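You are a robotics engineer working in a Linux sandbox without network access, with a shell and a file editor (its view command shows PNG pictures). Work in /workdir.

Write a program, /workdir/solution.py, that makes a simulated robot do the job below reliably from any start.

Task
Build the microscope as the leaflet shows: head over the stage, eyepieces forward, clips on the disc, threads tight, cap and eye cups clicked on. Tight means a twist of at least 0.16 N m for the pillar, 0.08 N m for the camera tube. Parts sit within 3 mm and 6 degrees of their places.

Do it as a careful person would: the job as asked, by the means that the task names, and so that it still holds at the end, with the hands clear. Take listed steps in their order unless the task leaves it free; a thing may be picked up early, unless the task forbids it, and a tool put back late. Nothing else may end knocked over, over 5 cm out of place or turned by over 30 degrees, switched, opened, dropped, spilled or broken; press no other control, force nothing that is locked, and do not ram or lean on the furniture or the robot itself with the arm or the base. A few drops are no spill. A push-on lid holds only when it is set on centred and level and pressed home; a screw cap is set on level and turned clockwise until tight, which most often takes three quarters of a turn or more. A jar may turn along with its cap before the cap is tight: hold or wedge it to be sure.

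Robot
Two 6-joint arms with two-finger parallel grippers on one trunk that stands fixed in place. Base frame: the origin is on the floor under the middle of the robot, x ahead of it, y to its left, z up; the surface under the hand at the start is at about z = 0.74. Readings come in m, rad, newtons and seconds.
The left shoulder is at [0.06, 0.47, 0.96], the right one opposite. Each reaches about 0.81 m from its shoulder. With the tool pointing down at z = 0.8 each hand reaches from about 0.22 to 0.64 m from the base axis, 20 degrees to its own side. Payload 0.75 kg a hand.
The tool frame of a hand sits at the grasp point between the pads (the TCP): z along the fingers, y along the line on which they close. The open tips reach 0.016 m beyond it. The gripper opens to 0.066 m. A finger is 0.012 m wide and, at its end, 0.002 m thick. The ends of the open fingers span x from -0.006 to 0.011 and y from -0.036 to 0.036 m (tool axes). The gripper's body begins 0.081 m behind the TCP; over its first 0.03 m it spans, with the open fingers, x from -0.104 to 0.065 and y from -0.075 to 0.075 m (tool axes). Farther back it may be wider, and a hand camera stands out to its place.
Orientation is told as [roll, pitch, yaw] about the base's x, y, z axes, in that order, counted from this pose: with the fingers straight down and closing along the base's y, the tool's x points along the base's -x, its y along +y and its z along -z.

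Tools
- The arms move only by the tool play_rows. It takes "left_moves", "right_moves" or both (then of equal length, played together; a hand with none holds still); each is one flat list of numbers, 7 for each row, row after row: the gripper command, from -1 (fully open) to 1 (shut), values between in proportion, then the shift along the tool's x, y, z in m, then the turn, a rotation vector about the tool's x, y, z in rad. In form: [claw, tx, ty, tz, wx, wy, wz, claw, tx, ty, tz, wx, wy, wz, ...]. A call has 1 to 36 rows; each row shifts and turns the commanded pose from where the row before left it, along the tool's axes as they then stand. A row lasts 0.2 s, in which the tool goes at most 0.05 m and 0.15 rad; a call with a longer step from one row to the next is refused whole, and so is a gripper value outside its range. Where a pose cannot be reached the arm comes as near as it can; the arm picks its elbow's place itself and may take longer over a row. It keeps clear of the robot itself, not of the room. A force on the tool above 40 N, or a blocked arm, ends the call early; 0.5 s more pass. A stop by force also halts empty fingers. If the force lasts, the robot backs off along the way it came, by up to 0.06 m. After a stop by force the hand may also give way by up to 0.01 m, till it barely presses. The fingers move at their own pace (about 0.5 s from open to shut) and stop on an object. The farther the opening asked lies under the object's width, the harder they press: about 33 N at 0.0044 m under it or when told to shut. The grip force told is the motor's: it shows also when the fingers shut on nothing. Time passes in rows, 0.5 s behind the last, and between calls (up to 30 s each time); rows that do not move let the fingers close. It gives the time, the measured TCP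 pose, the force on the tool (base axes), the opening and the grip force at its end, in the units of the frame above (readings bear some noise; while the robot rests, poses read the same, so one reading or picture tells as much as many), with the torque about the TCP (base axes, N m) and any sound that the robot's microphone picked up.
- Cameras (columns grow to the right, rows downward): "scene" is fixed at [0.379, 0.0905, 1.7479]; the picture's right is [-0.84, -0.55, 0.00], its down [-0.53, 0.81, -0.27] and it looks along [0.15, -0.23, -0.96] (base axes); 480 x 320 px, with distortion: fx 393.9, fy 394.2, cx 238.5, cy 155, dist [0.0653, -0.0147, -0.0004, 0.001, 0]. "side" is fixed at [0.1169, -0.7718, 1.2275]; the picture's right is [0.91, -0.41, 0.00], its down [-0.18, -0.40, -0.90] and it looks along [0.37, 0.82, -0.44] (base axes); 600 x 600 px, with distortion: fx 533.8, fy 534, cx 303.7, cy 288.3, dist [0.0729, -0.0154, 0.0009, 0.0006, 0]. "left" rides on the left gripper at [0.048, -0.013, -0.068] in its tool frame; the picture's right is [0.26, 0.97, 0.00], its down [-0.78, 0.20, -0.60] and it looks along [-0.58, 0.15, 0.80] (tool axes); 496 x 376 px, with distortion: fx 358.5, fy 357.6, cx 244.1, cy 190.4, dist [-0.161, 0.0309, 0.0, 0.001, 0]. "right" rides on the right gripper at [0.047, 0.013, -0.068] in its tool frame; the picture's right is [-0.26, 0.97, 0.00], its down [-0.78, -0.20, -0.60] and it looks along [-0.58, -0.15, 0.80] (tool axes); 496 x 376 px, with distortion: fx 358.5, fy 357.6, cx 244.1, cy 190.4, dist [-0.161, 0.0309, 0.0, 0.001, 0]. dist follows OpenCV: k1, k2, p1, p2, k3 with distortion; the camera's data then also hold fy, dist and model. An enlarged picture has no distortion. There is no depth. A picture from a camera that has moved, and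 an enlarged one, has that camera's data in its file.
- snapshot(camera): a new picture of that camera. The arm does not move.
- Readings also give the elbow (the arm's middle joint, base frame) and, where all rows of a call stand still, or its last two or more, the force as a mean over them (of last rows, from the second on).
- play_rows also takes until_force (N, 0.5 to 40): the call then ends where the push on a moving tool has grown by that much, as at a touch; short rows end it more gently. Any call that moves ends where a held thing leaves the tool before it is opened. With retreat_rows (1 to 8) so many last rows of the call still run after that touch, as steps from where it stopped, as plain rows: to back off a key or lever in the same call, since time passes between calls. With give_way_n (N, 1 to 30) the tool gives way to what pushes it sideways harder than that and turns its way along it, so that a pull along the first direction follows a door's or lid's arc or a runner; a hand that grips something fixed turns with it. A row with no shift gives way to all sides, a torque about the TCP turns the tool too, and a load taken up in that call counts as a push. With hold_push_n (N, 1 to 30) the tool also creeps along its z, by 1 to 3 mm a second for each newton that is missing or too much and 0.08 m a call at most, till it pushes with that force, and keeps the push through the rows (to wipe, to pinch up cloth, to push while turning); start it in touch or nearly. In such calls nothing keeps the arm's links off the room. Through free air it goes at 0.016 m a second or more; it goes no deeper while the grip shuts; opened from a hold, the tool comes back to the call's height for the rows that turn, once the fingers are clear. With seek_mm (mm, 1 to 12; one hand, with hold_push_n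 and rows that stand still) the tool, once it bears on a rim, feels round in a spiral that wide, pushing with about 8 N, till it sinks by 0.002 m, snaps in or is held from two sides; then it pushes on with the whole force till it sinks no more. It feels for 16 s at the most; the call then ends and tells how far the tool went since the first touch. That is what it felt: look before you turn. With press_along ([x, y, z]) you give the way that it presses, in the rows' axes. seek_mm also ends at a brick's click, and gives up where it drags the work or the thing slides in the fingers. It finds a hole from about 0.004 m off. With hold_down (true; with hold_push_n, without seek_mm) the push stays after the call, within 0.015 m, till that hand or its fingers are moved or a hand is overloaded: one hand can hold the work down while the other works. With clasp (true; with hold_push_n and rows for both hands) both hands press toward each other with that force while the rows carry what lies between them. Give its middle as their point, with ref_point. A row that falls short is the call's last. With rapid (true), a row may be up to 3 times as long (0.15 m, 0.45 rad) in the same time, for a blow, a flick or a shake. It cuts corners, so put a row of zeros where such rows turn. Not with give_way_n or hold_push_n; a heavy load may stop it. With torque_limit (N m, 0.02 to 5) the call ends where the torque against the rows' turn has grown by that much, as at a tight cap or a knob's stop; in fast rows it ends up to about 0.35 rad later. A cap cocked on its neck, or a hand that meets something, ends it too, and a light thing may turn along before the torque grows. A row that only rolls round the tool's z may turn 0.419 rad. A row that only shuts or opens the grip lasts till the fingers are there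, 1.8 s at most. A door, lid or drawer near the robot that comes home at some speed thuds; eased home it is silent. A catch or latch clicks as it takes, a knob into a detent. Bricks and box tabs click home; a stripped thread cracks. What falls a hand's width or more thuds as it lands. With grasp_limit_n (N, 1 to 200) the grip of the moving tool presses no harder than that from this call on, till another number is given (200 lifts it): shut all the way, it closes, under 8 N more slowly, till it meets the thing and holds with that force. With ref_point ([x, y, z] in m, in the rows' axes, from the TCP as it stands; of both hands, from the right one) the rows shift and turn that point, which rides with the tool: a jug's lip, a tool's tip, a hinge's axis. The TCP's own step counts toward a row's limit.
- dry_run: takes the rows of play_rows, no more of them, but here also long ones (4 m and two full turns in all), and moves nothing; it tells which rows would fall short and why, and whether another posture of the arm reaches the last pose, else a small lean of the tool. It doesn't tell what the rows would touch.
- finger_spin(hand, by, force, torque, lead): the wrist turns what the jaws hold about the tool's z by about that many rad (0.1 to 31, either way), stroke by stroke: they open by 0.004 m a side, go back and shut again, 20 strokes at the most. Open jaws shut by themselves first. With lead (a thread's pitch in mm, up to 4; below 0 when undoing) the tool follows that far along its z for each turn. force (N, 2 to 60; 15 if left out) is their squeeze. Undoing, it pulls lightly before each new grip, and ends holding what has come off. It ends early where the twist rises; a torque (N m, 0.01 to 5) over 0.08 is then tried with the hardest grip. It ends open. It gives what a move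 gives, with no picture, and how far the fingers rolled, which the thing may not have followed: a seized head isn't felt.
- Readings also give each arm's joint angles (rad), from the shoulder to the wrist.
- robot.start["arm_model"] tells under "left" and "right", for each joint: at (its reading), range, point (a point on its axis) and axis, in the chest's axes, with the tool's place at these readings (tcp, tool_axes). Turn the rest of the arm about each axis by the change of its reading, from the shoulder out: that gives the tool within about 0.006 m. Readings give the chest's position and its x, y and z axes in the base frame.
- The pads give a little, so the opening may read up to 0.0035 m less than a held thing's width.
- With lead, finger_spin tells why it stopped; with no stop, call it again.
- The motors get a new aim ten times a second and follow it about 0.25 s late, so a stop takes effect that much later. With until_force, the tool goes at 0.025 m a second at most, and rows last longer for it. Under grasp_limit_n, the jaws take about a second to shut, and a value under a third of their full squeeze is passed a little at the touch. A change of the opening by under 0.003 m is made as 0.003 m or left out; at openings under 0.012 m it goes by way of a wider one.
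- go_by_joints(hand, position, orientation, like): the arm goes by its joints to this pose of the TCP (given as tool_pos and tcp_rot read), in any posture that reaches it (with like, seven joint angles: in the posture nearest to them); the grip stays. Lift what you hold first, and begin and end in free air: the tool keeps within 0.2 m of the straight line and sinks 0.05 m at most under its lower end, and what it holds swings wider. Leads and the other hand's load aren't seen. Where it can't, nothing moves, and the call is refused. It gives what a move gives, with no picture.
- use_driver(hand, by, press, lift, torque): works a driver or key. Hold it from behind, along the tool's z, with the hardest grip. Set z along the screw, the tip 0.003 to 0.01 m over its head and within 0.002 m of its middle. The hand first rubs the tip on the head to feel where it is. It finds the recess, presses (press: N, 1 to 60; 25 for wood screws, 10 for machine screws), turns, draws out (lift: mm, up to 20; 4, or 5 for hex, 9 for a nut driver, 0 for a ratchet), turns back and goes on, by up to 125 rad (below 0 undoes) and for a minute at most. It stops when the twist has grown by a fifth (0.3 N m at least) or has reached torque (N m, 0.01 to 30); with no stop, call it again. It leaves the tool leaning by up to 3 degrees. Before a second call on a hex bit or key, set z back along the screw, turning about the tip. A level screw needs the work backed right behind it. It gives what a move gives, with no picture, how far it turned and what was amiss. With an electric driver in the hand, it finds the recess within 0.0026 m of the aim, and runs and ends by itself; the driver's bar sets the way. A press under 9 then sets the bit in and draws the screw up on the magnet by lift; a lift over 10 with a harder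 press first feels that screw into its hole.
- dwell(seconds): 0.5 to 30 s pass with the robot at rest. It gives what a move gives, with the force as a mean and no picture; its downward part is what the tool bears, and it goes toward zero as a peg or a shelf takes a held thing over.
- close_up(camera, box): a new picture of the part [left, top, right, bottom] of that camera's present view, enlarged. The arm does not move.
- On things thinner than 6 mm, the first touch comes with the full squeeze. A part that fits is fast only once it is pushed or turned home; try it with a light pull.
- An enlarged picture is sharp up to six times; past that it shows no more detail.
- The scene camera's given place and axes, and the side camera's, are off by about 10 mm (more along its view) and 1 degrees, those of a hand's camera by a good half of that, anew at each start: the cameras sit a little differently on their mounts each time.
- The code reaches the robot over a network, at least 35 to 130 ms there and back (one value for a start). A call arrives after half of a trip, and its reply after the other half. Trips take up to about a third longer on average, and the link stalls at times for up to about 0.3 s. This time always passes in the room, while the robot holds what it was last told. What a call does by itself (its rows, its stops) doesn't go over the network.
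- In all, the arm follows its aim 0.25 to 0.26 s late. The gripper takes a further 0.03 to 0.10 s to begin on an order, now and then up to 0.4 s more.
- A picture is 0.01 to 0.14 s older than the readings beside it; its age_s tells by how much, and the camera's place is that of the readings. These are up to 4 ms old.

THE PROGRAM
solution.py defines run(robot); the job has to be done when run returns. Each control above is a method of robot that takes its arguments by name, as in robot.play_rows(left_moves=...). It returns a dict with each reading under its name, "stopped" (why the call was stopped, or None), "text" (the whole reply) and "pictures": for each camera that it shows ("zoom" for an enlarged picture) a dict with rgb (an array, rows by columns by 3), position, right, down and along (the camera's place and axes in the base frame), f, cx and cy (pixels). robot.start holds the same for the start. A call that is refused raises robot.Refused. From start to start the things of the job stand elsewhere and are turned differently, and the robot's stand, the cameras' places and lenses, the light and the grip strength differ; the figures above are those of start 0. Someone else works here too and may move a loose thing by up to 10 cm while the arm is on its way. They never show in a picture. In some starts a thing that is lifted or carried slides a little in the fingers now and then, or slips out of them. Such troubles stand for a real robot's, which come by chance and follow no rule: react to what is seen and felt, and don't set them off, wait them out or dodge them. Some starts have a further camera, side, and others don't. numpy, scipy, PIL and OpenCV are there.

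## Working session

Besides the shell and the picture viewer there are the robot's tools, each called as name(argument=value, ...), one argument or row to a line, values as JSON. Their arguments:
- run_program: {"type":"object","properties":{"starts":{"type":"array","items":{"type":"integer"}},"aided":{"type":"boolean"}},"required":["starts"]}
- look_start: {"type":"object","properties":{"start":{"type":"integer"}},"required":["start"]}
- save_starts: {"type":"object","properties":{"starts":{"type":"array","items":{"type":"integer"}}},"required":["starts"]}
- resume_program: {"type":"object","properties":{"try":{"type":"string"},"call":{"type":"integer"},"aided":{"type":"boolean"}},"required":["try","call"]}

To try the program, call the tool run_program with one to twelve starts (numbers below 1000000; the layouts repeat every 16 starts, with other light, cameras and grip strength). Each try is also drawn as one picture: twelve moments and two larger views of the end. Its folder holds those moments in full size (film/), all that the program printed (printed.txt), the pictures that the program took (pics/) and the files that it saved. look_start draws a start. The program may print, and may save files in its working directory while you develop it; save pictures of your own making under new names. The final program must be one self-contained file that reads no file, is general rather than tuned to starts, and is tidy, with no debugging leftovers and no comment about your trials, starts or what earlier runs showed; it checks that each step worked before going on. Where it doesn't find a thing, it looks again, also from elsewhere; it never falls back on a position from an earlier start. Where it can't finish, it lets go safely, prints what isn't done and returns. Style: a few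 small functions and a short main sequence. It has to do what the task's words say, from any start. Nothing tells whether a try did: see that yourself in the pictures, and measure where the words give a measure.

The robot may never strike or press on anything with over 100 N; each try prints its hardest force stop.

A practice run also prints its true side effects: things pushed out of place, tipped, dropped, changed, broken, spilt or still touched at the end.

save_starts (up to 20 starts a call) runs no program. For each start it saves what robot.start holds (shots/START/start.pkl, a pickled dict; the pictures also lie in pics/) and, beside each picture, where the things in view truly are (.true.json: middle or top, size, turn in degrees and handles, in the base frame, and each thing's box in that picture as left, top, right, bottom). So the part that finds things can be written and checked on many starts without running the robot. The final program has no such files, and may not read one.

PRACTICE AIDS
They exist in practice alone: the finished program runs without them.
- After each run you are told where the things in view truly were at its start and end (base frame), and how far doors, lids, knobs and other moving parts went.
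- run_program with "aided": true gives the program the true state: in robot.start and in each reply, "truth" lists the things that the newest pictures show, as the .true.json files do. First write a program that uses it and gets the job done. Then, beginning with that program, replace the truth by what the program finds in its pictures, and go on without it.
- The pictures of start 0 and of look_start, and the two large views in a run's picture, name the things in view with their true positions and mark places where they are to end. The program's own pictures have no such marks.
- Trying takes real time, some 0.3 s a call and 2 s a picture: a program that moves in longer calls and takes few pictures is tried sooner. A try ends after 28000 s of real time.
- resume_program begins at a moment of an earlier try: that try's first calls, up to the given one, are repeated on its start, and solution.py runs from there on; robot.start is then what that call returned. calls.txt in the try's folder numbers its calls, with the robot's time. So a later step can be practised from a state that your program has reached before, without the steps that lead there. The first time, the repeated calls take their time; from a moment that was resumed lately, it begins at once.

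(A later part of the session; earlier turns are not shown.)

```bash
cd /workdir; cat src/c_vision.py src/d_arm.py
```

```text
# ---------------------------------------------------------------- fitting shapes to pictures

class View:
    """An undistorted picture and the pose of its camera."""

    def __init__(self, picture):
        axes = np.array([picture["right"], picture["down"], picture["along"]]).T
        self.T = frame(picture["position"], Rotation.from_matrix(axes).as_matrix())
        self.f, self.centre, self.rgb = picture["f"], np.array([picture["cx"], picture["cy"]]), picture["rgb"]
        self.size = np.array(self.rgb.shape[1::-1])

    @cached_property
    def image(self):
        return cv2.GaussianBlur(np.sqrt(self.rgb.astype(np.float32) + 6) * 16, (0, 0), 0.7)

    @cached_property
    def slopes(self):
        grey = cv2.GaussianBlur(self.image, (0, 0), 1.0).mean(2)
        g = np.stack([cv2.Sobel(grey, -1, 1, 0), cv2.Sobel(grey, -1, 0, 1)], -1) / 8
        return g / (np.linalg.norm(g, axis=2, keepdims=True) + 2)

    def pixels(self, X):
        return self.centre + self.f * X[..., :2] / np.maximum(X[..., 2:], 1e-4)


def first_hit(X, scene):
    """Depth and tone of the nearest face on the rays through the camera-frame points X."""
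    u = X[:, :2] / X[:, 2:]
    depth, tone = np.full(len(X), 9.0), np.full(len(X), -1.0)
    for mesh, T in scene:
        V, n = put(mesh.v, T), mesh.n @ T[:3, :3].T
        d = (n * V[mesh.f[:, 0]]).sum(1)
        facing = (d < 0) & (V[mesh.f, 2].min(1) > 0.004)
        if not facing.any():
            continue
        quad = (V[:, :2] / np.maximum(V[:, 2:], 1e-4))[mesh.f[facing]]
        low, high = quad.min(1), quad.max(1)
        near = np.flatnonzero(((u >= low.min(0)) & (u <= high.max(0))).all(1))
        x, y = u[near, :1], u[near, 1:]
        i, j = np.nonzero((x >= low[:, 0]) & (x <= high[:, 0]) & (y >= low[:, 1]) & (y <= high[:, 1]))
        a = quad[j] - u[near[i], None]
        b = np.roll(a, -1, 1)
        inside = (a[..., 0] * b[..., 1] - a[..., 1] * b[..., 0] <= 1e-14).all(1)
        i, j = near[i[inside]], np.flatnonzero(facing)[j[inside]]
        z = d[j] / ((n[j, :2] * u[i]).sum(1) + n[j, 2])
        np.minimum.at(depth, i, z)
        tone[i[z <= depth[i]]] = mesh.tone[j[z <= depth[i]]]
    return depth, tone


def normals(view, P, D, T):
    uv = view.pixels(put(P, T))
    d = view.pixels(put(P + 1e-4 * D, T)) - uv
    return uv, d[:, ::-1] * [-1, 1] / (np.linalg.norm(d, axis=1, keepdims=True) + 1e-12)


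def outline(view, mesh, T, others, count=400):
    """Visible edge points of a mesh: their places and directions in it, and the sign of the step in brightness."""
    V = put(mesh.v, T)
    a, b = (((mesh.n @ T[:3, :3].T) * V[mesh.f[:, 0]]).sum(1) < 0)[mesh.side].T
    uv = view.pixels(V[mesh.e])
    k = np.flatnonzero(((a != b) | (a & b & mesh.crease)) & (V[mesh.e, 2].min(1) > 0.01)
                       & ((uv.max(1) > 0) & (uv.min(1) < view.size)).all(1))
    if not len(k):
        return np.zeros((0, 3)), np.zeros((0, 3)), np.zeros(0)
    run = np.cumsum(np.linalg.norm(uv[k, 1] - uv[k, 0], axis=1))
    s = np.arange(0.5, run[-1], np.clip(run[-1] / count / 2, 2.5, 8))
    i = np.searchsorted(run, s)
    start, end = mesh.v[mesh.e[k[i]]].transpose(1, 0, 2)
    P = end + (start - end) * ((run[i] - s) / np.diff(np.r_[0, run])[i])[:, None]
    D = (end - start) / np.linalg.norm(end - start, axis=1, keepdims=True)
    uv, n = normals(view, P, D, T)
    seen = ((uv > 3) & (uv < view.size - 4)).all(1)
    P, D, n, crease = P[seen], D[seen], n[seen], mesh.crease[k[i]][seen]
    X = put(P, T)
    step = 0.6 * np.c_[n, np.zeros(len(n))] * X[:, 2:] / view.f
    z, tone = (a.reshape(2, -1) for a in first_hit(np.r_[X - step, X + step], [(mesh, T), *others]))
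    z = z - X[:, 2]
    keep = (z.max(0) > -0.0006) & (z.min(0) > -0.004) & (
        (tone[0] != tone[1]) | (abs(z[0] - z[1]) > 0.002) | crease & (abs(z).max(0) < 0.002))
    tone = np.where(tone < 0, 0.5, tone)
    sign = np.sign(tone[1] - tone[0]) * (abs(tone[1] - tone[0]) > 0.3) * (tone.min(0) < 0.2)
    return P[keep], D[keep], sign[keep]


def nearest_edges(view, uv, n, sign, reach):
    """The offset along each normal to the best picture edge nearby, and that edge's weight."""
    s = np.arange(-np.ceil(reach) - 1, np.ceil(reach) + 1.01, 0.5)
    lines = [uv[:, None] + s[:, None] * n[:, None] + side * n[:, None, ::-1] * [-1, 1] for side in (-1.5, 0, 1.5)]
    values = sum(cv2.remap(view.image, m.astype(np.float32), None, cv2.INTER_LINEAR, borderMode=cv2.BORDER_REPLICATE) for m in lines) / 3
    s, g = s[1:-1], values[:, 2:] - values[:, :-2]
    e = np.linalg.norm(g, axis=2) / 1.73 * (g.sum(2) * sign[:, None] >= 0)
    mid = e[:, 1:-1]
    score = ((mid >= e[:, :-2]) & (mid > e[:, 2:])) * np.sqrt(mid) * np.exp(-0.5 * (s[1:-1] / (0.6 * reach)) ** 2)
    i, j = np.arange(len(e)), score.argmax(1) + 1
    a, b, c = e[i, j - 1], e[i, j], e[i, j + 1]
    offset = np.clip(s[j] + 0.25 * (a - c) / np.minimum(a - 2 * b + c, -1e-6), -reach - 1, reach + 1)
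    return offset, (score.max(1) > 0) * b * b / (b * b + 16)


def fit(view, mesh, T, prior, spread, others=(), reaches=(8, 6, 4, 3, 2, 2, 1.5, 1.5)):
    """Refines a camera-frame pose on the picture's edges; also gives the share of the outline that is found."""
    stiffness = 1 / np.array(spread) ** 2
    for count, reach in enumerate(reaches):
        if count % 2 == 0:
            P, D, sign = outline(view, mesh, T, others)
        if len(P) < 12:
            return T, 0.0
        uv, n = normals(view, P, D, T)
        offset, strength = nearest_edges(view, uv, n, sign, reach)
        X = put(P, T)
        g = (np.c_[n, -(n * X[:, :2]).sum(1) / X[:, 2]] * view.f / X[:, 2:]) @ T[:3, :3]
        A, d = np.c_[g, np.cross(P, g)], np.zeros(6)
        pull = stiffness * twist(np.eye(4), inv(T) @ prior)
        for _ in range(5):
            w = 0.3 * strength / (1 + ((offset - A @ d) / (0.3 * reach)) ** 2) ** 2
            d = np.linalg.solve(A.T @ (A * w[:, None]) + np.diag(stiffness), A.T @ (w * offset) + pull)
        T = moved(T, d)
    return T, float(np.mean(strength * np.exp(-(offset - A @ d) ** 2 / 2)))


def slide(view, mesh, T, span, others=()):
    """Slides the outline over the picture by up to span pixels; gives the best overlay's pose and score."""
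    P, D, sign = outline(view, mesh, T, others, 150)
    if len(P) < 12:
        return T, 0.0
    uv, n = normals(view, P, D, T)
    slopes, total = np.pad(view.slopes, ((span, span), (span, span), (0, 0))), 0
    for (u, v), normal, s in zip(np.rint(uv).astype(int), n.astype(np.float32), sign):
        c = slopes[v:v + 2 * span + 1, u:u + 2 * span + 1] @ normal
        c = np.maximum(c * float(s), 0) * 1.26 if s else abs(c)
        total = total + c * c * c
    step = np.array(np.unravel_index(total.argmax(), total.shape))[::-1] - span
    a, b = (np.r_[(uv.mean(0) + d - view.centre) / view.f, 1] for d in (0, step))
    return frame(R=rot(np.cross(a, b) / np.linalg.norm(a) / np.linalg.norm(b))) @ T, total.max() / len(uv)


# ---------------------------------------------------------------- one arm

STIFFNESS = np.array([200.0, 200.0, 500.0, 90.0, 140.0, 30.0])
LEARNING = np.array([0.15, 0.4, 0.25, 0.0, 0.1, 0.0])
OPEN = 0.066
MASS = {"pillar": 0.25, "arm": 0.2, "head": 0.3, "camera": 0.06, "eyepiece": 0.04}


class Trouble(Exception):
    """A step did not come out as it should."""


class Arm:
    """Moves the true tool: it allows for the errors of the readings and for the friction in the joints."""

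    def __init__(self, robot, name):
        self.robot, self.name, start = robot, name, robot.start
        self.shoulder = np.add(start["chest position"], start["arm_model"][name]["point"][1])
        self.mirror = np.array([-1, 1, 1, -1, 1, -1]) if name == "left" else np.ones(6)
        self.errors = np.zeros(18)
        self.way = np.ones(6)
        self.lag = np.zeros((2, 6))
        self.claw, self.held, self.hold, self.course, self.sounds = -1.0, None, None, None, 0
        self.note(start)
        self.aim = self.reading
        self.picture_box = [0, 0, *start["pictures"][name]["rgb"].shape[1::-1]]
        self.last_view = View(start["pictures"][name])
        self.mount = self.given_mount = inv(self.reading) @ self.last_view.T

    def note(self, reply):
        get = lambda key: np.array(reply[f"{self.name}_{key}"])
        self.reading = frame(get("tool_pos"), Rotation.from_euler("xyz", get("tcp_rot")).as_matrix() @ DOWN_AXES)
        rough = get("joint angles")[[0, 1, 3, 4, 5, 6]] * self.mirror + [0, KINK, -KINK, 0, 0, 0]
        fine = inverse(self.shoulder, self.reading, rough)
        self.q = rough if fine is None or abs(fine - rough).max() > 0.006 else (fine + rough) / 2
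        self.gap, self.force, self.torque = float(get("finger_gap")), get("ft_force"), get("torque")
        self.reply = reply
        self.sounds += "click" in reply["text"]

    def burden(self, q):
        """The moment of the held part's weight about each joint."""
        if self.held is None:
            return np.zeros(6)
        T, axes, places = forward(self.shoulder, q)
        return (np.cross(put(self.held.mesh.middle, T @ self.hold) - places, -9.8 * MASS.get(self.held.kind, 0.02) * UP) * axes).sum(1)

    def bias(self, q, errors):
        return errors[:6] + np.r_[0, errors[[6, 7, 8, 8]], 0] * (weight(self.shoulder, q) + self.burden(q))

    def pose(self, q=None, errors=None):
        """Where the tool truly is at these joint readings."""
        q, errors = self.q if q is None else q, self.errors if errors is None else errors
        return moved(forward(self.shoulder + errors[9:12], q + self.bias(q, errors))[0], errors[12:])

    def joints(self, T, near=None):
        """The joint readings that put the tool at T, or None where it cannot be."""
        true = inverse(self.shoulder + self.errors[9:12], T @ inv(moved(np.eye(4), self.errors[12:])), near)
        if true is None:
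            return None
        q = true - self.bias(true - self.errors[:6], self.errors)
        return q if (q > LOW).all() and (q < HIGH).all() else None

    def trail(self, q, way):
        """How far each joint rests from its command after moving this way."""
        own, burden = weight(self.shoulder, q), self.burden(q)
        middle = np.array([0, 0.16, 0.07, 0, 0, 0]) * abs(own)
        half = [0.07, 0, 0, 0.03, 0.08, 0.03] + np.array([0, 0.125, 0.055, 0, 0, 0]) * abs(own + burden)
        return np.radians(middle - way * half) + burden / STIFFNESS + np.where(way > 0, *self.lag)

    def send(self, commands, **options):
        """Plays rows through these commanded joint angles; tells whether they all ran."""
        rows, aim = [], self.aim
        for q in commands:
            step = twist(np.eye(4), inv(aim) @ forward(self.shoulder, q)[0])
            pieces = 1 + int(max(np.linalg.norm(step[:3]) / 0.048, np.linalg.norm(step[3:]) / 0.145))
            start = aim
            for k in range(1, pieces + 1):
                goal = moved(start, step * k / pieces)
                rows.append([self.claw, *twist(np.eye(4), inv(aim) @ goal)])
                aim = goal
        return self.play(rows, **options)

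    def play(self, rows, **options):
        for k in range(0, len(rows), 36):
            self.note(self.robot.play_rows(**{self.name + "_moves": np.ravel(rows[k:k + 36]).tolist()}, **options))
            if self.reply["stopped"]:
                self.aim = self.reading
                return False
            for row in rows[k:k + 36]:
                self.aim = moved(self.aim, row[1:])
        return True

    def follow(self, path, learn=False, **options):
        """Goes through these joint readings, taking up the joints' slack wherever one turns back."""
        commands, last = [], self.q
        for q in path:
            way = np.where(abs(q - last) > 0.0012, np.sign(q - last), self.way)
            if way[1] != self.way[1]:
                commands.append(last - self.trail(last, way))
            self.way, last = way, q
            commands.append(q - self.trail(q, way))
        done = self.send(commands, **options)
        if done and learn:
            self.lag[(self.way < 0).astype(int), np.arange(6)] += LEARNING * np.clip(self.q - last, -0.01, 0.01)
        return done

    def sweep(self, *stops):
        """Goes from stop to stop in joint space."""
        path, last = [], self.q
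        for q in stops:
            length = np.linalg.norm(self.pose(q)[:3, 3] - self.pose(last)[:3, 3])
            count = 1 + int(max(abs(q - last).max() / 0.09, length / 0.035))
            path += list(np.linspace(last, q, count + 1)[1:])
            last = q
        if not self.follow(path, learn=True):
            raise Trouble(f"the {self.name} arm was stopped on its way")

    def line(self, *goals, pace=0.012, **options):
        """Goes straight from tool pose to tool pose, by at most pace per row."""
        start, path = self.pose(), [self.q]
        for goal in goals:
            step = twist(np.eye(4), inv(start) @ goal)
            count = 1 + int(max(np.linalg.norm(step[:3]), 0.2 * np.linalg.norm(step[3:])) / pace)
            for k in range(1, count + 1):
                path.append(self.joints(moved(start, step * k / count), path[-1]))
                if path[-1] is None:
                    raise Trouble(f"a place is out of the {self.name} arm's reach")
            start = goal
        return self.follow(path[1:], **options)

    def run_up(self, goal, direction, distance, slope=0.3):
        """Goes to the start of a feed: a line to the goal, so slanted that waist and elbow never have to turn back on it."""
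        carry = np.linalg.inv(jacobian(self.shoulder, self.joints(goal, self.q)))[:3, :3]
        steer = np.array([carry[0], carry[2], direction])
        way, sideways = np.where(steer[:2] @ direction > [0, 0.2], 1, -1), np.linalg.inv(steer)[:, :2]
        line = direction + slope * (sideways / np.linalg.norm(sideways, axis=0)) @ way
        self.course = line, steer, way
        return self.line(*[shifted(goal, -d * line) for d in (distance + 0.01, distance)], pace=0.006, learn=True)

    def shift(self, step):
        return self.play([[self.claw, *(step @ self.aim[:3, :3]), 0, 0, 0]])

    def softness(self, direction):
        """How far the tool gives way for each newton."""
        return ((direction @ jacobian(self.shoulder, self.q)[:3]) ** 2 / STIFFNESS).sum()

    def feed(self, goal, point=np.zeros(3), short=0.0, pace=0.001):
        """Steers a point of the tool down the slanted line to its goal, or short of it; gives what it misses by."""
        line, steer, way = self.course
        lost, miss = 0.0, put(point, goal) - put(point, self.pose())
        while miss @ steer[2] > short + pace / 2 and lost < 0.004 + 6 * self.softness(steer[2]):
            left = miss @ steer[2]
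            step = np.clip(left / 4, pace, 4 * pace)
            turns = steer[:2] @ (step * line + 0.7 * np.clip(miss - left * line, -0.003, 0.003))
            if not self.shift(np.linalg.solve(steer, [*(way * np.maximum(way * turns, 0)), step])):
                break
            miss = put(point, goal) - put(point, self.pose())
            gain = left - miss @ steer[2]
            lost = lost + step - gain if gain < 0.3 * step else 0.0
        return miss

    def sink(self, direction, depth, force=5):
        """Goes on straight ahead till it is that deep or held up with about this force; gives how far it got."""
        start, got, lost, soft = self.pose()[:3, 3], 0.0, 0.0, self.softness(direction)
        free = min(self.force @ direction, 0)
        while got < depth and lost < 0.002 + force * soft and self.force @ direction > free - force - 1:
            step = 0.0015 + 0.5 * soft
            if not self.shift(step * direction):
                break
            gain = (self.pose()[:3, 3] - start) @ direction - got
            got, lost = got + gain, max(0.0, lost + step - gain) if gain < 0.5 * step else 0.0
        return got

    def press(self, direction, force):
        """Pushes with about this force, straight along the direction, and lets up again."""
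        give = np.linalg.solve(np.diag(STIFFNESS), jacobian(self.shoulder, self.q)[:3].T @ direction * force)
        aim, heard = inverse(self.shoulder, self.aim, self.q), self.sounds
        if self.send([aim + give * share for share in (0.25, 0.5, 0.7, 0.85, 1, 1, 1)]):
            self.send([aim + give * share for share in (0.6, 0.3, 0)])
        return self.sounds > heard

    def jump(self, q):
        """Goes by the joints through free air, which also makes the commanded pose known."""
        T = forward(self.shoulder, q)[0]
        like = np.insert((q - [0, KINK, -KINK, 0, 0, 0]) * self.mirror, 2, 0)
        angles = Rotation.from_matrix(T[:3, :3] @ DOWN_AXES).as_euler("xyz")
        self.note(self.robot.go_by_joints(hand=self.name, position=T[:3, 3].tolist(), orientation=angles.tolist(), like=like.tolist()))
        self.aim = T

    def open(self, gap=OPEN):
        self.claw = float(np.clip(1 - gap / 0.033, -1, 1))
        self.play([[self.claw, 0, 0, 0, 0, 0, 0]] * 2)

    def shut(self, force):
        self.claw = 1.0
        self.play([[1, 0, 0, 0, 0, 0, 0]] * 6, grasp_limit_n=force)

    def look(self):
        """A picture from the hand, with the camera's true pose."""
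        reply = self.robot.close_up(camera=self.name, box=self.picture_box)
        view = View(reply["pictures"]["zoom"])
        self.q = self.q + np.linalg.solve(jacobian(self.shoulder, self.q), twist(self.reading, view.T @ inv(self.given_mount)))
        self.reading, view.T = view.T @ inv(self.given_mount), self.pose() @ self.mount
        self.last_view = view
        return view
```

```bash
cd /workdir; cat src/e_room.py src/f_calib.py
```

```text
# ---------------------------------------------------------------- things, free space and ways through it

TABLE = 0.74


class Thing:
    """A part or holder and its pose; it rides on the thing that it has been fitted to."""

    def __init__(self, kind, T):
        self.kind, self.T, self.mesh, self.parent = kind, T, SHAPES[kind], None
        self.riders = []

    def move_to(self, T):
        for rider in self.riders:
            rider.move_to(T @ inv(self.T) @ rider.T)
        self.T = T

    def join(self, parent):
        self.parent = parent
        parent.riders.append(self)


def solid_points(spacing, *sections):
    """Points on a solid that is given by sections (x0, x1, y0, y1, z at x0, z at x1)."""
    return Mesh(loft([[(x1, y0, z1), (x1, y1, z1), (x0, y1, z0), (x0, y0, z0)] for x0, x1, y0, y1, z0, z1 in sections], BLACK)).cloud(spacing)


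FINGER = np.r_[solid_points(0.005, (-23, 15, 5, 23, -34, -34), (-5, 5, 0, 2, 16, 16)),
               solid_points(0.012, (-30, 23, 6, 28, -78, -78), (-30, 23, 6, 28, -52, -52), (-23, 15, 5, 23, -34, -34))]
PALM = np.r_[solid_points(0.014, (-36, 29, -75, 75, -118, -118), (-30, 23, -75, 75, -78, -78)),
             solid_points(0.012, (38, 61, -24, 24, -90, -80), (38, 52, -24, 24, -76, -66)),
             solid_points(0.014, (-115, -76, -26, 26, -129, -145), (-101, -40, -26, 26, -94, -118))]


def hand_points(arm, q, gap):
    """Points on the hand and forearm, each with a radius; the fingertips come first."""
    T, (_, _, at_joint) = arm.pose(q), forward(arm.shoulder, q + arm.errors[:6])
    finger = FINGER[np.argsort(-FINGER[:, 2])] + [0, gap / 2, 0]
    near = put(np.r_[np.stack([finger, finger * [1, -1, 1]], 1).reshape(-1, 3), PALM], T)
    links = np.r_[np.linspace(put(-0.125 * UP, T), at_joint[4], 4), np.linspace(at_joint[4], at_joint[2], 9)]
    return np.r_[near, links], np.r_[np.zeros(len(near)), np.full(len(links), 0.045)]


TIPS = 2 * int((FINGER[:, 2] > -0.004).sum())


class Room:
    """The things on the table and the two arms."""

    def __init__(self, robot):
        self.robot, self.things = robot, []
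        self.arms = [Arm(robot, name) for name in ("right", "left")]

    def all(self, kind):
        return [thing for thing in self.things if thing.kind == kind]

    def one(self, kind):
        return self.all(kind)[0]

    def other(self, arm):
        return self.arms[arm is self.arms[0]]

    def space(self, points, radii, things, spared=()):
        """The least distance of these balls from the furniture and the things; fingertips may come near the spared ones."""
        x, y, z = points.T
        furniture = np.minimum.reduce([z - TABLE + 0.006 * (np.arange(len(z)) < TIPS) * bool(spared),
                                       np.maximum(x - 0.19, z - 0.84),
                                       np.maximum((0.765 - x) * 0.88 + (z - TABLE) * 0.47, z - 1.03),
                                       np.maximum.reduce([0.18 - y, 0.42 - x, z - TABLE - 0.025])])
        least = min(0.06, (furniture - radii).min())
        for thing in things:
            first = TIPS if thing in spared else 0
            local, tree = put(points[first:], inv(thing.T)), thing.mesh.tree
            near = np.linalg.norm(np.maximum(0, np.maximum(tree.mins - local, local - tree.maxes)), axis=1) - radii[first:] < least
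            if near.any():
                least = min(least, (tree.query(local[near])[0] - radii[first:][near]).min())
        return least

    def clearance(self, arm, q, gap=None, skip=(), spared=(), load=None):
        """The free space round the arm at these joint readings, and round the load (points in the tool frame)."""
        points, radii = hand_points(arm, q, arm.gap if gap is None else gap)
        if load is not None:
            points, radii = np.r_[points, put(load, arm.pose(q))], np.r_[radii, np.zeros(len(load))]
        least = self.space(points, radii, [t for t in self.things if t not in skip and t is not arm.held], spared)
        other = self.other(arm)
        if np.linalg.norm(other.reading[:3, 3] - points[0]) < 0.5:
            theirs, their_radii = hand_points(other, other.q, other.gap)
            distance, k = cKDTree(theirs).query(points)
            least = min(least, (distance - radii - their_radii[k]).min() - 0.01)
        return least

    def travel(self, arm, goal, margin=0.03):
        """Takes the arm and its load to these joint readings, over whatever stands between."""
        load = None if arm.held is None else put(arm.held.mesh.coarse, arm.hold)
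        free = lambda q: self.clearance(arm, q, load=load)
        start, ends = arm.q, (free(arm.q), free(goal))

        def clear(stops):
            path = np.concatenate([np.linspace(a, b, 2 + int(abs(b - a).max() / 0.05))[1:] for a, b in zip([start] + stops, stops)])
            tips = np.array([arm.pose(q)[:3, 3] for q in [start, *path]])
            run = np.cumsum(np.linalg.norm(np.diff(tips, axis=0), axis=1))
            needed = np.minimum(margin, np.minimum(ends[0] + 0.2 * run, ends[1] + 0.2 * (run[-1] - run)) - 0.002)
            return all(free(q) >= need for q, need in zip(path, needed))

        def raised(q, lift, fold):
            return np.clip(q + [0, -lift - fold, 1.6 * fold, 0, -0.6 * fold, 0], LOW, HIGH)

        routes = [[goal]] + [[raised(start, lift, a), raised(goal, lift, b), goal] for lift in (0.08, 0.16, 0.26, 0.4, 0.6)
                             for a, b in ((0, 0), (0.2, 0), (0, 0.2), (0.3, 0.3))]
        for stops in routes:
            if clear(stops):
                return arm.sweep(*stops)
        raise Trouble(f"no free way for the {arm.name} arm")

    def home(self, arm):
        side = np.sign(arm.shoulder[1])
        return inverse(arm.shoulder, tool([0.24, 0.7 * side, 1.06], 0.8 * side, 0.1))

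    def park(self, arm):
        if abs(arm.q - self.home(arm)).max() > 0.1:
            self.travel(arm, self.home(arm))

    def scene(self, view, arm=None, but=None):
        """Everything that may hide something else from this camera, in its frame."""
        world = inv(view.T)
        meshes = [(t.mesh, world @ t.T) for t in self.things if t is not but and (arm is None or t is not arm.held)]
        if arm is not None:
            meshes.append((fingers(arm.gap), inv(arm.mount)))
            if arm.held not in (None, but):
                meshes.append((arm.held.mesh, inv(arm.mount) @ arm.hold))
        return meshes


def strain(q):
    """How awkward a posture is: nearly stretched, with the wrist nearly straight or wound up."""
    if q is None or q[2] < 0.28 or abs(q[4]) < 0.2:
        return np.inf
    return (0.45 / q[2]) ** 2 + (0.3 / q[4]) ** 2 + 0.1 * q[3] ** 2 + 0.04 * q[5] ** 2 + 0.5 * (q[4] < 0)


# ---------------------------------------------------------------- calibration of an arm on the microscope's base

ERROR_SPREAD = np.r_[[0.05] * 6, 0.003, 0.003, 0.008, [0.02] * 3, [0.005] * 3, [0.015] * 3]
FINGERTIPS = (0.0039, 0.0, -0.0015)
BASE_MARKS = np.array([(x, y, 0.02) for x in (-0.1, 0, 0.1) for y in (-0.07, 0.07)])


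def viewpoints(room, arm, count):
    """Postures, as unlike as can be, from which the hand's camera sees the base."""
    base, rng, found = room.one("base"), np.random.default_rng(0), []
    outward = np.arctan2(*(base.T[:3, 3] - arm.shoulder)[1::-1])
    for _ in range(2000):
        camera = tool(put(0.02 * UP, base.T), outward + rng.uniform(-1.2, 1.2), rng.uniform(0.3, 1.05), rng.uniform(-1.3, 1.3) + np.pi / 2)
        q = arm.joints(camera @ frame(-rng.uniform(0.2, 0.34) * UP) @ inv(arm.mount))
        if strain(q) < 2.5 and q[4] > 0 and room.clearance(arm, q) > 0.055:
            found.append(q)
        if len(found) == 120:
            break
    chosen = [min(found, key=strain)]
    while len(chosen) < count:
        chosen.append(max(found, key=lambda q: min(np.linalg.norm((q - c) * [2, 2, 1.5, 1, 1, 0.7]) for c in chosen)))
    order = chosen[:1]
    while len(order) < count:
        order.append(min((q for q in chosen if not any(q is o for o in order)), key=lambda q: abs(q - order[-1]).sum()))
    return order


def solve_errors(arm, base, sightings):
    """Fits the arm's errors to the base's poses as its camera saw them; gives each sighting's misfit in pixels."""
    def misfits(errors):
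        pairs = [(put(BASE_MARKS, inv(arm.pose(q, errors) @ arm.mount) @ base.T), put(BASE_MARKS, T)) for q, T in sightings]
        return np.array([310 * (a[:, :2] / a[:, 2:] - b[:, :2] / b[:, 2:]).ravel() for a, b in pairs])

    def residuals(x):
        errors = x * ERROR_SPREAD
        return np.r_[np.arcsinh(misfits(errors) / 1.5).ravel() * 1.5, x]

    arm.errors = least_squares(residuals, arm.errors / ERROR_SPREAD + 1e-3, max_nfev=25).x * ERROR_SPREAD
    return np.sqrt((misfits(arm.errors) ** 2).mean(1))


def find_fingers(arm, views):
    """The camera's pose on the tool, from the fingers' outline: they alone stay dark in every picture."""
    view = copy.copy(views[0])
    view.__dict__.pop("slopes", None)
    view.image = np.sort([v.image for v in views], axis=0)[-2]
    mesh, usual, tries = fingers(arm.gap), inv(moved(np.eye(4), arm.errors[12:]) @ arm.mount) @ frame(FINGERTIPS), []
    for depth in (-0.003, 0, 0.003):
        start = shifted(usual, depth * UP)
        start = shifted(start, put(0.01 * UP, slide(view, mesh, start, 20)[0]) - put(0.01 * UP, start))
        tries.append(fit(view, mesh, start, usual, [0.002] * 3 + [0.005] * 3, reaches=(8, 8, 6, 6, 4, 4, 3, 3, 2, 2)))
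    T, quality = max(tries, key=lambda found: found[1])
    if quality < 0.5:
        raise Trouble(f"the {arm.name} fingers were not recognised")
    return inv(T)


def calibrate(room, arm):
    """Finds the errors of the arm's readings and the true place of its camera."""
    base, views, sightings = room.one("base"), [], []
    for q in viewpoints(room, arm, 9):
        room.travel(arm, q, 0.05)
        view = arm.look()
        views.append(view)
        others = room.scene(view, arm, base)
        T = slide(view, base.mesh, inv(view.T) @ base.T, 70 if len(sightings) < 4 else 30, others)[0]
        for _ in range(2):
            others = [(m, T @ inv(base.T) @ view.T @ U) for m, U in room.scene(view, None, base)] + others[-1:]
            T, quality = fit(view, base.mesh, T, T, [0.02] * 3 + [0.1] * 3, others, (10, 8, 6, 5, 4, 3, 2, 2, 1.5, 1.5))
        if quality > 0.4:
            sightings.append((arm.q, T))
            misfit = solve_errors(arm, base, sightings)
    if len(sightings) < 6 or np.sort(misfit)[5] > 2:
        raise Trouble(f"the {arm.name} camera did not recognise the base")
    mount = find_fingers(arm, views)
    arm.errors[12:] = twist(np.eye(4), moved(np.eye(4), arm.errors[12:]) @ arm.mount @ inv(mount))
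    arm.mount = mount
```

```bash
cd /workdir; cat src/h_handle.py; cat dev/mk.sh dev/hook.py dev/util.py dev/m5.py dev/m4.py
```

```text
# ---------------------------------------------------------------- picking up and setting down

STANDING = [0.02, 0.02, 0.0015, 0.004, 0.004, 0.2]
ANY_WAY = np.radians(np.arange(0, 360, 15))


class Grip:
    """How a part is taken: the point between the pads, the width there, the squeeze and the ways the hand may head."""

    def __init__(self, point, width, force, headings=None, tilts=range(0, 70, 10)):
        self.point, self.width, self.force = np.array(point) / 1000, width / 1000, force
        self.headings, self.tilts = headings, np.radians(tilts)
        self.opening = min(OPEN, self.width + 0.018)

    def poses(self):
        """Tool poses in the part's frame, each with a cost for the hand's tilt and for its camera's slant."""
        for heading in [0] if self.headings is None else self.headings:
            for tilt in self.tilts:
                for roll, slant in ((0, tilt + 0.63), (np.pi, abs(tilt - 0.63)))[:1 + (tilt > 0)]:
                    yield 0.5 * (1 - np.cos(tilt)) + (slant / 1.2) ** 4, tool(self.point, heading, tilt, roll) @ frame(-0.012 * UP)


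GRIPS = {
    "disc": Grip((0, 0, 8.5), 56, 15),
    "clip": Grip((0, 0, 17), 13, 30, ANY_WAY),
    "pillar": Grip((0, 0, 120), 22, 35, tilts=range(40, 95, 10)),
    "collar": Grip((0, 0, 8), 38, 15, tilts=range(30, 70, 10)),
    "arm": Grip((-3, 0, 38), 40, 40, [0], range(20, 70, 5)),
    "cap": Grip((0, 0, 8), 26, 25),
    "head": Grip((15.8, 0, 95), 21, 40, ANY_WAY),
    "tube": Grip((0, 0, 32), 30, 20),
    "camera": Grip((0, 0, 36), 40, 25),
    "eyepiece": Grip((0, 0, 28), 30, 25),
    "cup": Grip((0, 0, 13), 36, 8),
}


def spins(T, free):
    return [T @ yawed((0, 0, 0), a) for a in ANY_WAY] if free else [T]


def easiest(room, arm, options, grasp, gap, rises, skip, spared, bound):
    """Of several poses of a part, the one that is easiest to hold it at; gives the cost and the pose."""
    ranked = []
    for T in options:
        postures = [arm.joints(shifted(T, rise * T[:3, 2]) @ grasp) for rise in rises] + [arm.joints(T @ grasp @ frame(-0.05 * UP))]
        cost = max(map(strain, postures))
        if cost < bound and max(abs(q - postures[0]).max() for q in postures) < 1.2:
            ranked.append((cost, T, postures))
    best = bound, None
    for cost, T, postures in sorted(ranked, key=lambda option: option[0]):
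        if cost < best[0]:
            space = min(room.clearance(arm, q, gap, skip, spared) for q in postures)
            if space > 0.003 and cost + 0.006 / space < best[0]:
                best = cost + 0.006 / space, T
    return best


def plan(room, thing, goal, rise, spared, free=None):
    """The hand and grasp that suit both the part's place and its goal, with the part's pose at both ends."""
    grip, best, choice = GRIPS[thing.kind], 30, None
    round_part = grip.headings is None
    holders = [thing] + [t for t in room.things if t.kind in ("rest", "cradle", "foot")]
    for arm in room.arms:
        for base, grasp in sorted(grip.poses(), key=lambda pose: pose[0]):
            cost, end = easiest(room, arm, spins(goal, round_part if free is None else free), grasp, grip.width + 0.008, (0, rise), [thing], spared, best - base)
            if end is not None:
                more, start = easiest(room, arm, spins(thing.T, round_part), grasp, grip.opening, (0, 0.03), [], holders, best - base - cost)
                if start is not None:
                    best, choice = base + cost + more, (arm, grasp, start, end)
    return choice


def locate(room, arm, thing, view, spread=STANDING, span=25):
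    """Corrects a thing's pose from a picture; gives the share of its outline that was found."""
    others, prior = room.scene(view, arm, thing), inv(view.T) @ thing.T
    start = slide(view, thing.mesh, prior, span, others)[0] if span else prior
    if span:
        middle, up = put(thing.mesh.middle, start), prior[:3, 2]
        start = shifted(prior, middle * (put(thing.mesh.middle, prior) @ up) / (middle @ up) - put(thing.mesh.middle, prior)) if abs(middle @ up) > 0.3 * np.linalg.norm(middle) else start
    T, quality = fit(view, thing.mesh, start, prior, spread, others, (8, 6, 4, 3, 2, 2, 1.5, 1.5) if span else (4, 3, 2, 2, 1.5, 1.5))
    if quality > 0.3:
        thing.move_to(view.T @ T)
    return quality


def check_hold(room, arm, view, spread):
    """Corrects the held part's pose in the hand from a picture."""
    thing, prior = arm.held, inv(arm.mount) @ arm.hold
    T, quality = fit(view, thing.mesh, prior, prior, spread, [(fingers(arm.gap), inv(arm.mount))], (12, 10, 8, 6, 4, 3, 2, 2, 1.5, 1.5))
    if quality > 0.3:
        arm.hold = arm.mount @ T
    return quality


def pick(room, arm, thing, grasp):
    grip, hold = GRIPS[thing.kind], inv(grasp)
    spread = STANDING[:5] + [1e-4 if grip.headings is None else 0.2]
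    back = lambda distance: thing.T @ grasp @ frame(-distance * UP)
    arm.open()
    room.travel(arm, arm.joints(back(0.075)) if arm.joints(back(0.075)) is not None else arm.joints(back(0.05)))
    if locate(room, arm, thing, arm.look(), spread) < 0.3:
        raise Trouble(f"the {thing.kind} is not where it was")
    ahead = back(0)[:3, 2]
    arm.run_up(back(0), ahead, 0.028, 0.2)
    locate(room, arm, thing, arm.look(), [0.002, 0.002, 0.001, 0.004, 0.004, spread[5] / 5], 0)
    arm.open(grip.opening)
    if arm.feed(back(0), pace=0.002) @ ahead > 0.003:
        raise Trouble(f"the fingers did not get round the {thing.kind}")
    before = arm.pose()
    arm.shut(grip.force)
    arm.held, arm.hold = thing, inv(before) @ thing.T
    arm.hold[1, 3] += -put(grip.point, arm.hold)[1]
    arm.line(shifted(arm.pose(), 0.03 * UP), pace=0.005)
    check_hold(room, arm, arm.look(), [0.002] * 3 + [0.02, 0.02, spread[5] / 4])


def best_sight(room, arm, pose, target, mouth):
    """A posture near the tool pose from which the hand's load leaves most of the target's mouth in sight."""
    view, found = copy.copy(arm.last_view), []
    load = None if arm.held is None else put(arm.held.mesh.coarse, arm.hold)
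    for step in itertools.product((0, -0.04, 0.04), (0, -0.045, 0.045), (-0.02, -0.05)):
        q = arm.joints(shifted(pose @ frame(step), max(0, 0.005 - (pose[:3, :3] @ step)[2]) * UP))
        if strain(q) < 4 and room.clearance(arm, q, load=load) > 0.008:
            view.T = arm.pose(q) @ arm.mount
            seen = put(outline(view, target.mesh, inv(view.T) @ target.T, room.scene(view, arm, target), 2000)[0], target.T)
            found.append((np.exp(-np.linalg.norm(seen - mouth, axis=1) / 0.04).sum() * (1 - 4 * np.linalg.norm(step)), q))
    if not found:
        raise Trouble(f"the {target.kind} cannot be looked at")
    return max(found, key=lambda sight: sight[0])[1]


def offer(room, arm, target, seat, depth, spread):
    """Brings the held part in line with its seat (a pose on the target) and down to the mouth, which lies depth above it."""
    hold_spread = [0.001] * 3 + [0.01, 0.01, 1e-4 if GRIPS[arm.held.kind].headings is None else 0.02]
    goal = lambda rise: target.T @ seat @ frame(rise * UP) @ inv(arm.hold)
    room.travel(arm, best_sight(room, arm, goal(depth + 0.012), target, put(depth * UP, target.T @ seat)), 0.02)
    view = arm.look()
    check_hold(room, arm, view, hold_spread)
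    if locate(room, arm, target, view, spread, 15) < 0.3:
        raise Trouble(f"the {target.kind} is not where it was")
    axis = (target.T @ seat)[:3, 2]
    room.travel(arm, arm.joints(goal(depth + 0.028)) if arm.joints(goal(depth + 0.028)) is not None else arm.joints(goal(depth + 0.015)), 0.01)
    for _ in range(3):
        arm.run_up(goal(depth + 0.0015), -axis, 0.015)
        arm.feed(goal(depth + 0.0015), arm.hold[:3, 3], 0.008)
        view = arm.look()
        check_hold(room, arm, view, hold_spread)
        locate(room, arm, target, view, np.minimum(spread, [0.001] * 3 + [0.003] * 2 + [0.005]), 0)
        miss = arm.feed(goal(depth + 0.0015), arm.hold[:3, 3])
        if np.linalg.norm(np.cross(miss, axis)) < 0.0008:
            break
    return goal(0), axis


def release(room, arm, rise=0.05):
    thing = arm.held
    thing.move_to(arm.pose() @ arm.hold)
    arm.open(min(OPEN, arm.gap + 0.016))
    arm.held = None
    pose = arm.pose()
    arm.line(pose @ frame(-rise * UP), pace=0.008)
#!/bin/bash
# mk.sh main.py [checkpoint.pkl]
cd /workdir; cat src/*.py dev/hook.py dev/util.py > solution.py
if [ -n "$2" ]; then python - "$2" >> solution.py <<'P'
import sys,base64,zlib,pickle
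b=open(sys.argv[1],'rb').read(); print('BLOB=%r'%base64.b64encode(zlib.compress(b))); print('call',pickle.loads(b)['calls'],file=sys.stderr)
P
else echo 'BLOB=None' >> solution.py; fi
cat dev/$1 >> solution.py; python -m py_compile solution.py


# ---- dev hooks
import pickle,time,base64,zlib
np.set_printoptions(precision=2,suppress=True,linewidth=200)
NAME={'microscope base':'base','stage disc':'disc','stage clip':'clip','stop collar':'collar','focus arm':'arm','microscope head':'head','eyepiece':'eyepiece','microscope camera':'camera','pillar':'pillar','pillar cap':'cap','eye cup':'cup','camera tube':'tube','eyepiece rest':'rest'}
def true_pose(t):
    k=NAME[t['name']]; yaw=np.radians(t['yaw']+(0 if k=='clip' else 90)); R=rot([0,0,yaw])
    off={'clip':-0.0155,'arm':0.056,'head':0.0114}.get(k,0)
    p=np.array(t['centre'])+R@[off,0,0]; p[2]=t['foot_top_z'][0]
    return k,frame(p,R)
def true_things(truth):
    B=[true_pose(t) for t in truth if t['name'] in NAME]
    for k,T in list(B):
        if k in('camera','pillar'): U=T.copy(); U[2,3]=0.74; B.append(({'camera':'cradle','pillar':'foot'}[k],U))
    return [Thing(k,T) for k,T in B]
class DEV: calls=0; n=0; fits=[]; log=None; clock=0; truth=None
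def log(*a):
    if DEV.log is None: DEV.log=open('log.txt','w')
    print('[%d %.0fs]'%(DEV.calls,DEV.clock),*a,file=DEV.log,flush=True)
def mm(d): return np.round(np.array(d)*1000,1)
def tw(d): return np.round(np.array(d)*[1e3,1e3,1e3,57.3,57.3,57.3],1)
class Spy:
    Refused=None
    def __init__(s,r): s.r=r; s.start=r.start; s.Refused=r.Refused
    def __getattr__(s,k):
        f=getattr(s.r,k)
        def g(**kw):
            r=f(**kw); DEV.calls+=1; DEV.clock=r.get('clock',DEV.clock)
            if r.get('truth'): DEV.truth=r['truth']
            if r['stopped']: log('STOPPED',k,r['stopped'])
            for l in r['text'].split('\n'):
                if not l.startswith(('clock','left','right','chest')) and k in('play_rows','dwell','finger_spin'): log('TEXT',l[:200])
            return r
        return g
def draw(view,scene,others=(),k=1,gam=0.6):
    im=cv2.resize((255*(view.rgb[:,:,::-1]/255.)**gam).astype(np.uint8),None,fx=k,fy=k,interpolation=cv2.INTER_CUBIC)
    for i,(m,T) in enumerate(scene):
        P=outline(view,m,T,[*scene,*others],500)[0]
        for u,v in (view.pixels(put(P,T))+0.5)*k-0.5:
            u,v=int(round(u)),int(round(v)); im[v:v+k,u:u+k]=[(0,0,255),(0,255,0),(255,0,255),(255,255,0)][i%4]
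    return im
def kind_of(m): return next((k for k,v in SHAPES.items() if v is m),'fingers')
_fit=fit
def fit(view,mesh,T,prior,spread,others=(),reaches=(8,6,4,3,2,2,1.5,1.5)):
    U,q=_fit(view,mesh,T,prior,spread,others,reaches)
    if not hasattr(view,'id') or view.owner!=id(view): view.id=DEV.n; DEV.n+=1; view.owner=id(view); view.fits={}; view.call=DEV.calls; DEV.fits.append(view)
    k=kind_of(mesh); view.fits[k]=(mesh,U,q,others,prior,spread)
    return U,q
def dump():
    out=[]
    for v in DEV.fits:
        im=draw(v,[f[:2] for f in v.fits.values()],list(v.fits.values())[0][3])
        cv2.putText(im,'%d c%d '%(v.id,v.call)+' '.join('%s %.2f'%(k,f[2]) for k,f in v.fits.items()),(3,12),0,0.45,(0,255,255),1)
        cv2.imwrite('v%03d.jpg'%v.id,im,[1,92])
        out.append(dict(id=v.id,call=v.call,rgb=cv2.imencode('.png',v.rgb)[1],T=v.T,f=v.f,c=v.centre,fits={k:(f[1],f[2],[(kind_of(m),T,m.v if kind_of(m)=='fingers' else None) for m,T in f[3]],f[4],f[5]) for k,f in v.fits.items()}))
    pickle.dump(out,open('views.pkl','wb'))
def checkpoint(room,name):
    idx=lambda t:None if t is None else room.things.index(t)
    st=dict(calls=DEV.calls,things=[(t.kind,t.T,idx(t.parent),{k:v for k,v in t.__dict__.items() if k not in('kind','T','mesh','parent','riders')}) for t in room.things],
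        arms=[({k:v for k,v in a.__dict__.items() if k not in('robot','held','reply','last_view')},idx(a.held)) for a in room.arms])
    pickle.dump(st,open('cp_%s.pkl'%name,'wb')); log('CHECKPOINT',name,'call',DEV.calls)
def restore(robot,blob):
    st=pickle.loads(zlib.decompress(base64.b64decode(blob))); room=Room.__new__(Room); room.robot=robot; DEV.calls=st['calls']
    room.things=[Thing(k,T) for k,T,p,d in st['things']]
    for t,(k,T,p,d) in zip(room.things,st['things']):
        t.__dict__.update(d)
        if p is not None: t.join(room.things[p])
    room.arms=[]
    for d,h in st['arms']:
        a=Arm.__new__(Arm); a.__dict__.update(d); a.robot=robot; a.last_view=View(dict(right=[1,0,0],down=[0,1,0],along=[0,0,1],position=[0,0,0],f=310,cx=247.5,cy=187,rgb=np.zeros((375,496,3),np.uint8))); a.held=None if h is None else room.things[h]; room.arms.append(a)
    return room
def truth(room):
    "fresh truth from the scene and side cameras"
    out={}
    for c in('scene','side'):
        if c in CAMS:
            for t in room.robot.snapshot(camera=c).get('truth',[]):
                if t['name'] in NAME: out[(NAME[t['name']],tuple(t['centre']))]=t
    return list(out.values())
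CAMS=('scene','side')
def run(robot):
    robot=Spy(robot)
    try: main(robot)
    finally: dump()
_locate=locate
def locate(room,arm,thing,view,spread=STANDING,span=25):
    T=thing.T.copy(); q=_locate(room,arm,thing,view,spread,span); log(' locate',thing.kind,'v%d q%.2f'%(view.id,q),tw(twist(T,thing.T)),'at',mm(thing.T[:3,3])); return q
_ch=check_hold
def check_hold(room,arm,view,spread):
    T=arm.pose()@arm.hold; q=_ch(room,arm,view,spread); log(' hold',arm.held.kind,'v%d q%.2f'%(view.id,q),tw(twist(T,arm.pose()@arm.hold)),'gap',mm(arm.gap)); return q
_feed=Arm.feed
def feed(s,goal,*a,**k):
    c=DEV.calls; r=_feed(s,goal,*a,**k); log(' feed',DEV.calls-c,'miss',mm(r),tw(twist(s.pose(),goal))[3:],'F',s.force); return r
Arm.feed=feed
_sink=Arm.sink
def sink(s,direction,depth,*a,**k):
    c=DEV.calls; T=s.pose(); r=_sink(s,direction,depth,*a,**k); log(' sink',DEV.calls-c,'of',mm(depth),'got',mm(r),tw(twist(T,s.pose())),'F',s.force); return r
Arm.sink=sink
_plan=plan
def plan(room,thing,*a,**k):
    t=time.process_time(); c=_plan(room,thing,*a,**k)
    if c:
        hd=lambda T:np.degrees(np.arctan2(T[1,2],T[0,2])).round()
        log('plan',thing.kind,c[0].name,'tilt',np.degrees(np.arccos(-c[1][2,2])).round(),'q',np.degrees(c[0].joints(c[2]@c[1])).round(),np.degrees(c[0].joints(c[3]@c[1])).round(),'cpu %.1f'%(time.process_time()-t))
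    else: log('plan',thing.kind,None)
    return c
def show(room,*kinds):
    for t in truth(room):
        if NAME[t['name']] in kinds:
            k,T=true_pose(t); log('  TRUE',k,mm(T[:3,3]),'yaw',(t['yaw']+90),'tilt',t['tilt'],'z',t['foot_top_z'])
def peek(room,p,tag,half=60):
    if 'side' not in CAMS: return
    s=room.side; d=np.array(p)-s['position']; z=d@s['along']; u=s['cx']+s['f']*(d@s['right'])/z; v=s['cy']+s['f']*(d@s['down'])/z
    im=room.robot.close_up(camera='side',box=[int(a) for a in(u-half,v-half,u+half,v+half)])['pictures']['zoom']['rgb']
    cv2.imwrite('p%04d_%s.jpg'%(DEV.calls,tag),im[:,:,::-1])
def begin(robot,both=True):
    global CAMS
    if BLOB: room=restore(robot,BLOB); room.side=robot.snapshot(camera='side')['pictures']['side']; return room
    CAMS=[c for c in CAMS if c in robot.start['pictures']]
    room=Room(robot); room.side=robot.start['pictures'].get('side')
    for a in room.arms: a.jump(room.home(a))
    room.things=true_things(truth(room)); log([t.kind for t in room.things])
    for a in room.arms[::-1]:
        calibrate(room,a); log('errors',np.degrees(a.errors[:9]),mm(a.errors[9:12]),tw(a.errors[12:]))
        if a.name=='left': room.park(a)
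    checkpoint(room,'cal'); return room
def M(x=0,y=0,z=0,yaw=0): return yawed(np.array([x,y,z])/1000,np.radians(yaw))
def bring(room,thing,target,seat,depth,spread=STANDING,free=None,extra=.004):
    arm,grasp,start,end=plan(room,thing,target.T@seat,depth+.012,[target],free)
    room.park(room.other(arm)); thing.T=start; seat=inv(target.T)@end
    pick(room,arm,thing,grasp)
    log('lifted F',arm.force,arm.torque,'lag',np.degrees(arm.lag).ravel())
    show(room,thing.kind)
    goal,axis=offer(room,arm,target,seat,depth,spread)
    peek(room,(goal@arm.hold)[:3,3]+axis*depth,'mouth')
    show(room,thing.kind,target.kind)
    if depth>.03:
        if arm.sink(-axis,.016)>.012:
            while True:
                left=(arm.pose()[:3,3]-goal[:3,3])@axis
                if left<.008: break
                arm.line(shifted(goal,axis*max(left-.02,.004)),pace=.005); now=(arm.pose()[:3,3]-goal[:3,3])@axis; log(' down',tw(twist(goal,arm.pose())),arm.force,arm.torque)
                if left-now<.003: break
            arm.sink(-axis,.01)
    else: arm.sink(-axis,depth+extra)
    show(room,thing.kind,target.kind)
    peek(room,(goal@arm.hold)[:3,3]+axis*depth,'in')
    return arm,axis
def arc(room,arm,thing,grasp,gap):
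    best=run=[]; near=None
    out=np.arctan2(*(thing.T[:3,3]-arm.shoulder)[1::-1])
    for a in out+np.radians(np.arange(120,-121,-8)):
        T=yawed(thing.T[:3,3],a)@grasp; q=arm.joints(T,near)
        ok=strain(q)<3 and room.clearance(arm,q,gap,[thing])>.006
        if not ok: run=[]; near=None; continue
        if near is not None and abs(q-near).max()>.45: run=[]
        run=run+[a]; near=q
        if len(run)>len(best): best=run
    return best

_ru=Arm.run_up
def run_up(s,goal,direction,distance,*a):
    r=_ru(s,goal,direction,distance,*a); log(' run_up off',mm(s.pose()[:3,3]-(goal[:3,3]-distance*s.course[0])),'F',s.force); return r
Arm.run_up=run_up
def step(room,thing,target,seat,depth,forces=(8,16,24),spread=None,**k):
    arm,axis=bring(room,thing,target,seat,depth,spread or [.003,.003,.002,.004,.004,.01],**k)
    for f in forces:
        T=arm.pose(); c=arm.press(-axis,f); log('press',f,'click',c,tw(twist(T,arm.pose())),arm.force); show(room,thing.kind)
        if c: break
    if thing.kind=='arm':
        T=arm.pose()@arm.hold; a=twist(T,target.T@seat)[5]; log('swing',np.degrees(a))
        arm.line(*[T@yawed((0,0,0),b)@inv(arm.hold) for b in np.linspace(0,a,8)[1:]]); show(room,'arm'); log(arm.force,arm.torque)
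        log('press',arm.press(-axis,12)); show(room,'arm')
    release(room,arm); thing.join(target)
    thing.T=target.T@seat; locate(room,arm,thing,arm.look(),[.003]*3+[.02,.02,.05],0); log('SEAT',tw(twist(np.eye(4),inv(target.T@seat)@thing.T)))
    show(room,thing.kind,target.kind); peek(room,thing.T[:3,3],'end'+thing.kind,35); checkpoint(room,thing.kind)
TRACE=[]
_play=Arm.play
def play(s,rows,**o):
    r=_play(s,rows,**o); TRACE.append((DEV.calls,DEV.clock,s.name,len(rows),inverse(s.shoulder,s.aim,s.q),s.q,s.pose(),s.force,s.torque,s.gap,s.held and s.held.kind)); return r
Arm.play=play
_dump=dump
def dump(): _dump(); pickle.dump(TRACE,open('trace.pkl','wb'))
def main(robot):
    room=begin(robot); o=room.one; base=o('base'); P=o('pillar'); P.T=base.T@M(72,0,27)
    for a in room.arms: a.lag[:]=0
    step(room,o('collar'),P,M(0,0,85),.086,())
    step(room,o('arm'),P,M(0,0,99),.072,(),free=True)
    step(room,o('cap'),P,M(0,0,171),.007)
    step(room,o('head'),o('arm'),M(-100,0,-28),.046,(8,16))
def main(robot):
    room=begin(robot); base=room.one('base'); P=room.one('pillar')
    arm,axis=bring(room,P,base,M(72,0,24),.015)
    P.T=arm.pose()@arm.hold
    for k in range(1,4):
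        try: arm.line(frame(P.T[:3,3])@yawed((0,0,0),-.12*k)@frame(-P.T[:3,3])@P.T@inv(arm.hold))
        except Trouble as e: log(e); break
        log('turned',k,arm.force,arm.torque); show(room,'pillar','base')
    release(room,arm); show(room,'pillar','base'); P.join(base); P.T=base.T@M(72,0,24)
    peek(room,P.T[:3,3],'free',30)
    checkpoint(room,'onstud')
    room.park(arm); arm=room.arms[0]
    opts=[]
    for h in (.07,.15):
      for t in range(30,91,10):
        for r in (0,np.pi):
            g=tool((0,0,h),0,np.radians(t),r)@frame(-.008*UP); A=arc(room,arm,P,g,.045); opts.append((len(A),h,t,r,g,A))
    log([(o[0],o[1],o[2],round(o[3])) for o in opts])
    n,h,t,r,g,A=max([o for o in opts if o[1]==.07],key=lambda o:o[0]); log(n,h,t,r)
    at_=lambda a:yawed(P.T[:3,3],a)@g
    mid=A[len(A)//2]; arm.open(.05)
    room.travel(arm,arm.joints(at_(mid)@frame(-.05*UP)))
    locate(room,arm,base,arm.look(),span=10)
    arm.line(at_(mid)); arm.line(*[at_(a) for a in A[:len(A)//2][::-1]],pace=.03)
    for k in range(12):
        arm.shut(40); log('shut',mm(arm.gap),arm.reply['right_gripper_force'],arm.force,arm.torque)
        ok=arm.line(*[at_(a) for a in A[1:]],pace=.03); log('stroke',k,ok,tw(twist(arm.pose(),at_(A[-1]))),arm.force,arm.torque); show(room,'pillar','base')
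        arm.open(.045)
        if k%3==0: peek(room,P.T[:3,3],'s%d'%k,15)
        locate(room,arm,base,arm.look(),[.003,.003,.001,.003,.003,.05],span=0)
        arm.line(*[at_(a) for a in A[::-1][1:]],pace=.03)
    arm.line(arm.pose()@frame(-.05*UP)); checkpoint(room,'screwed')
```

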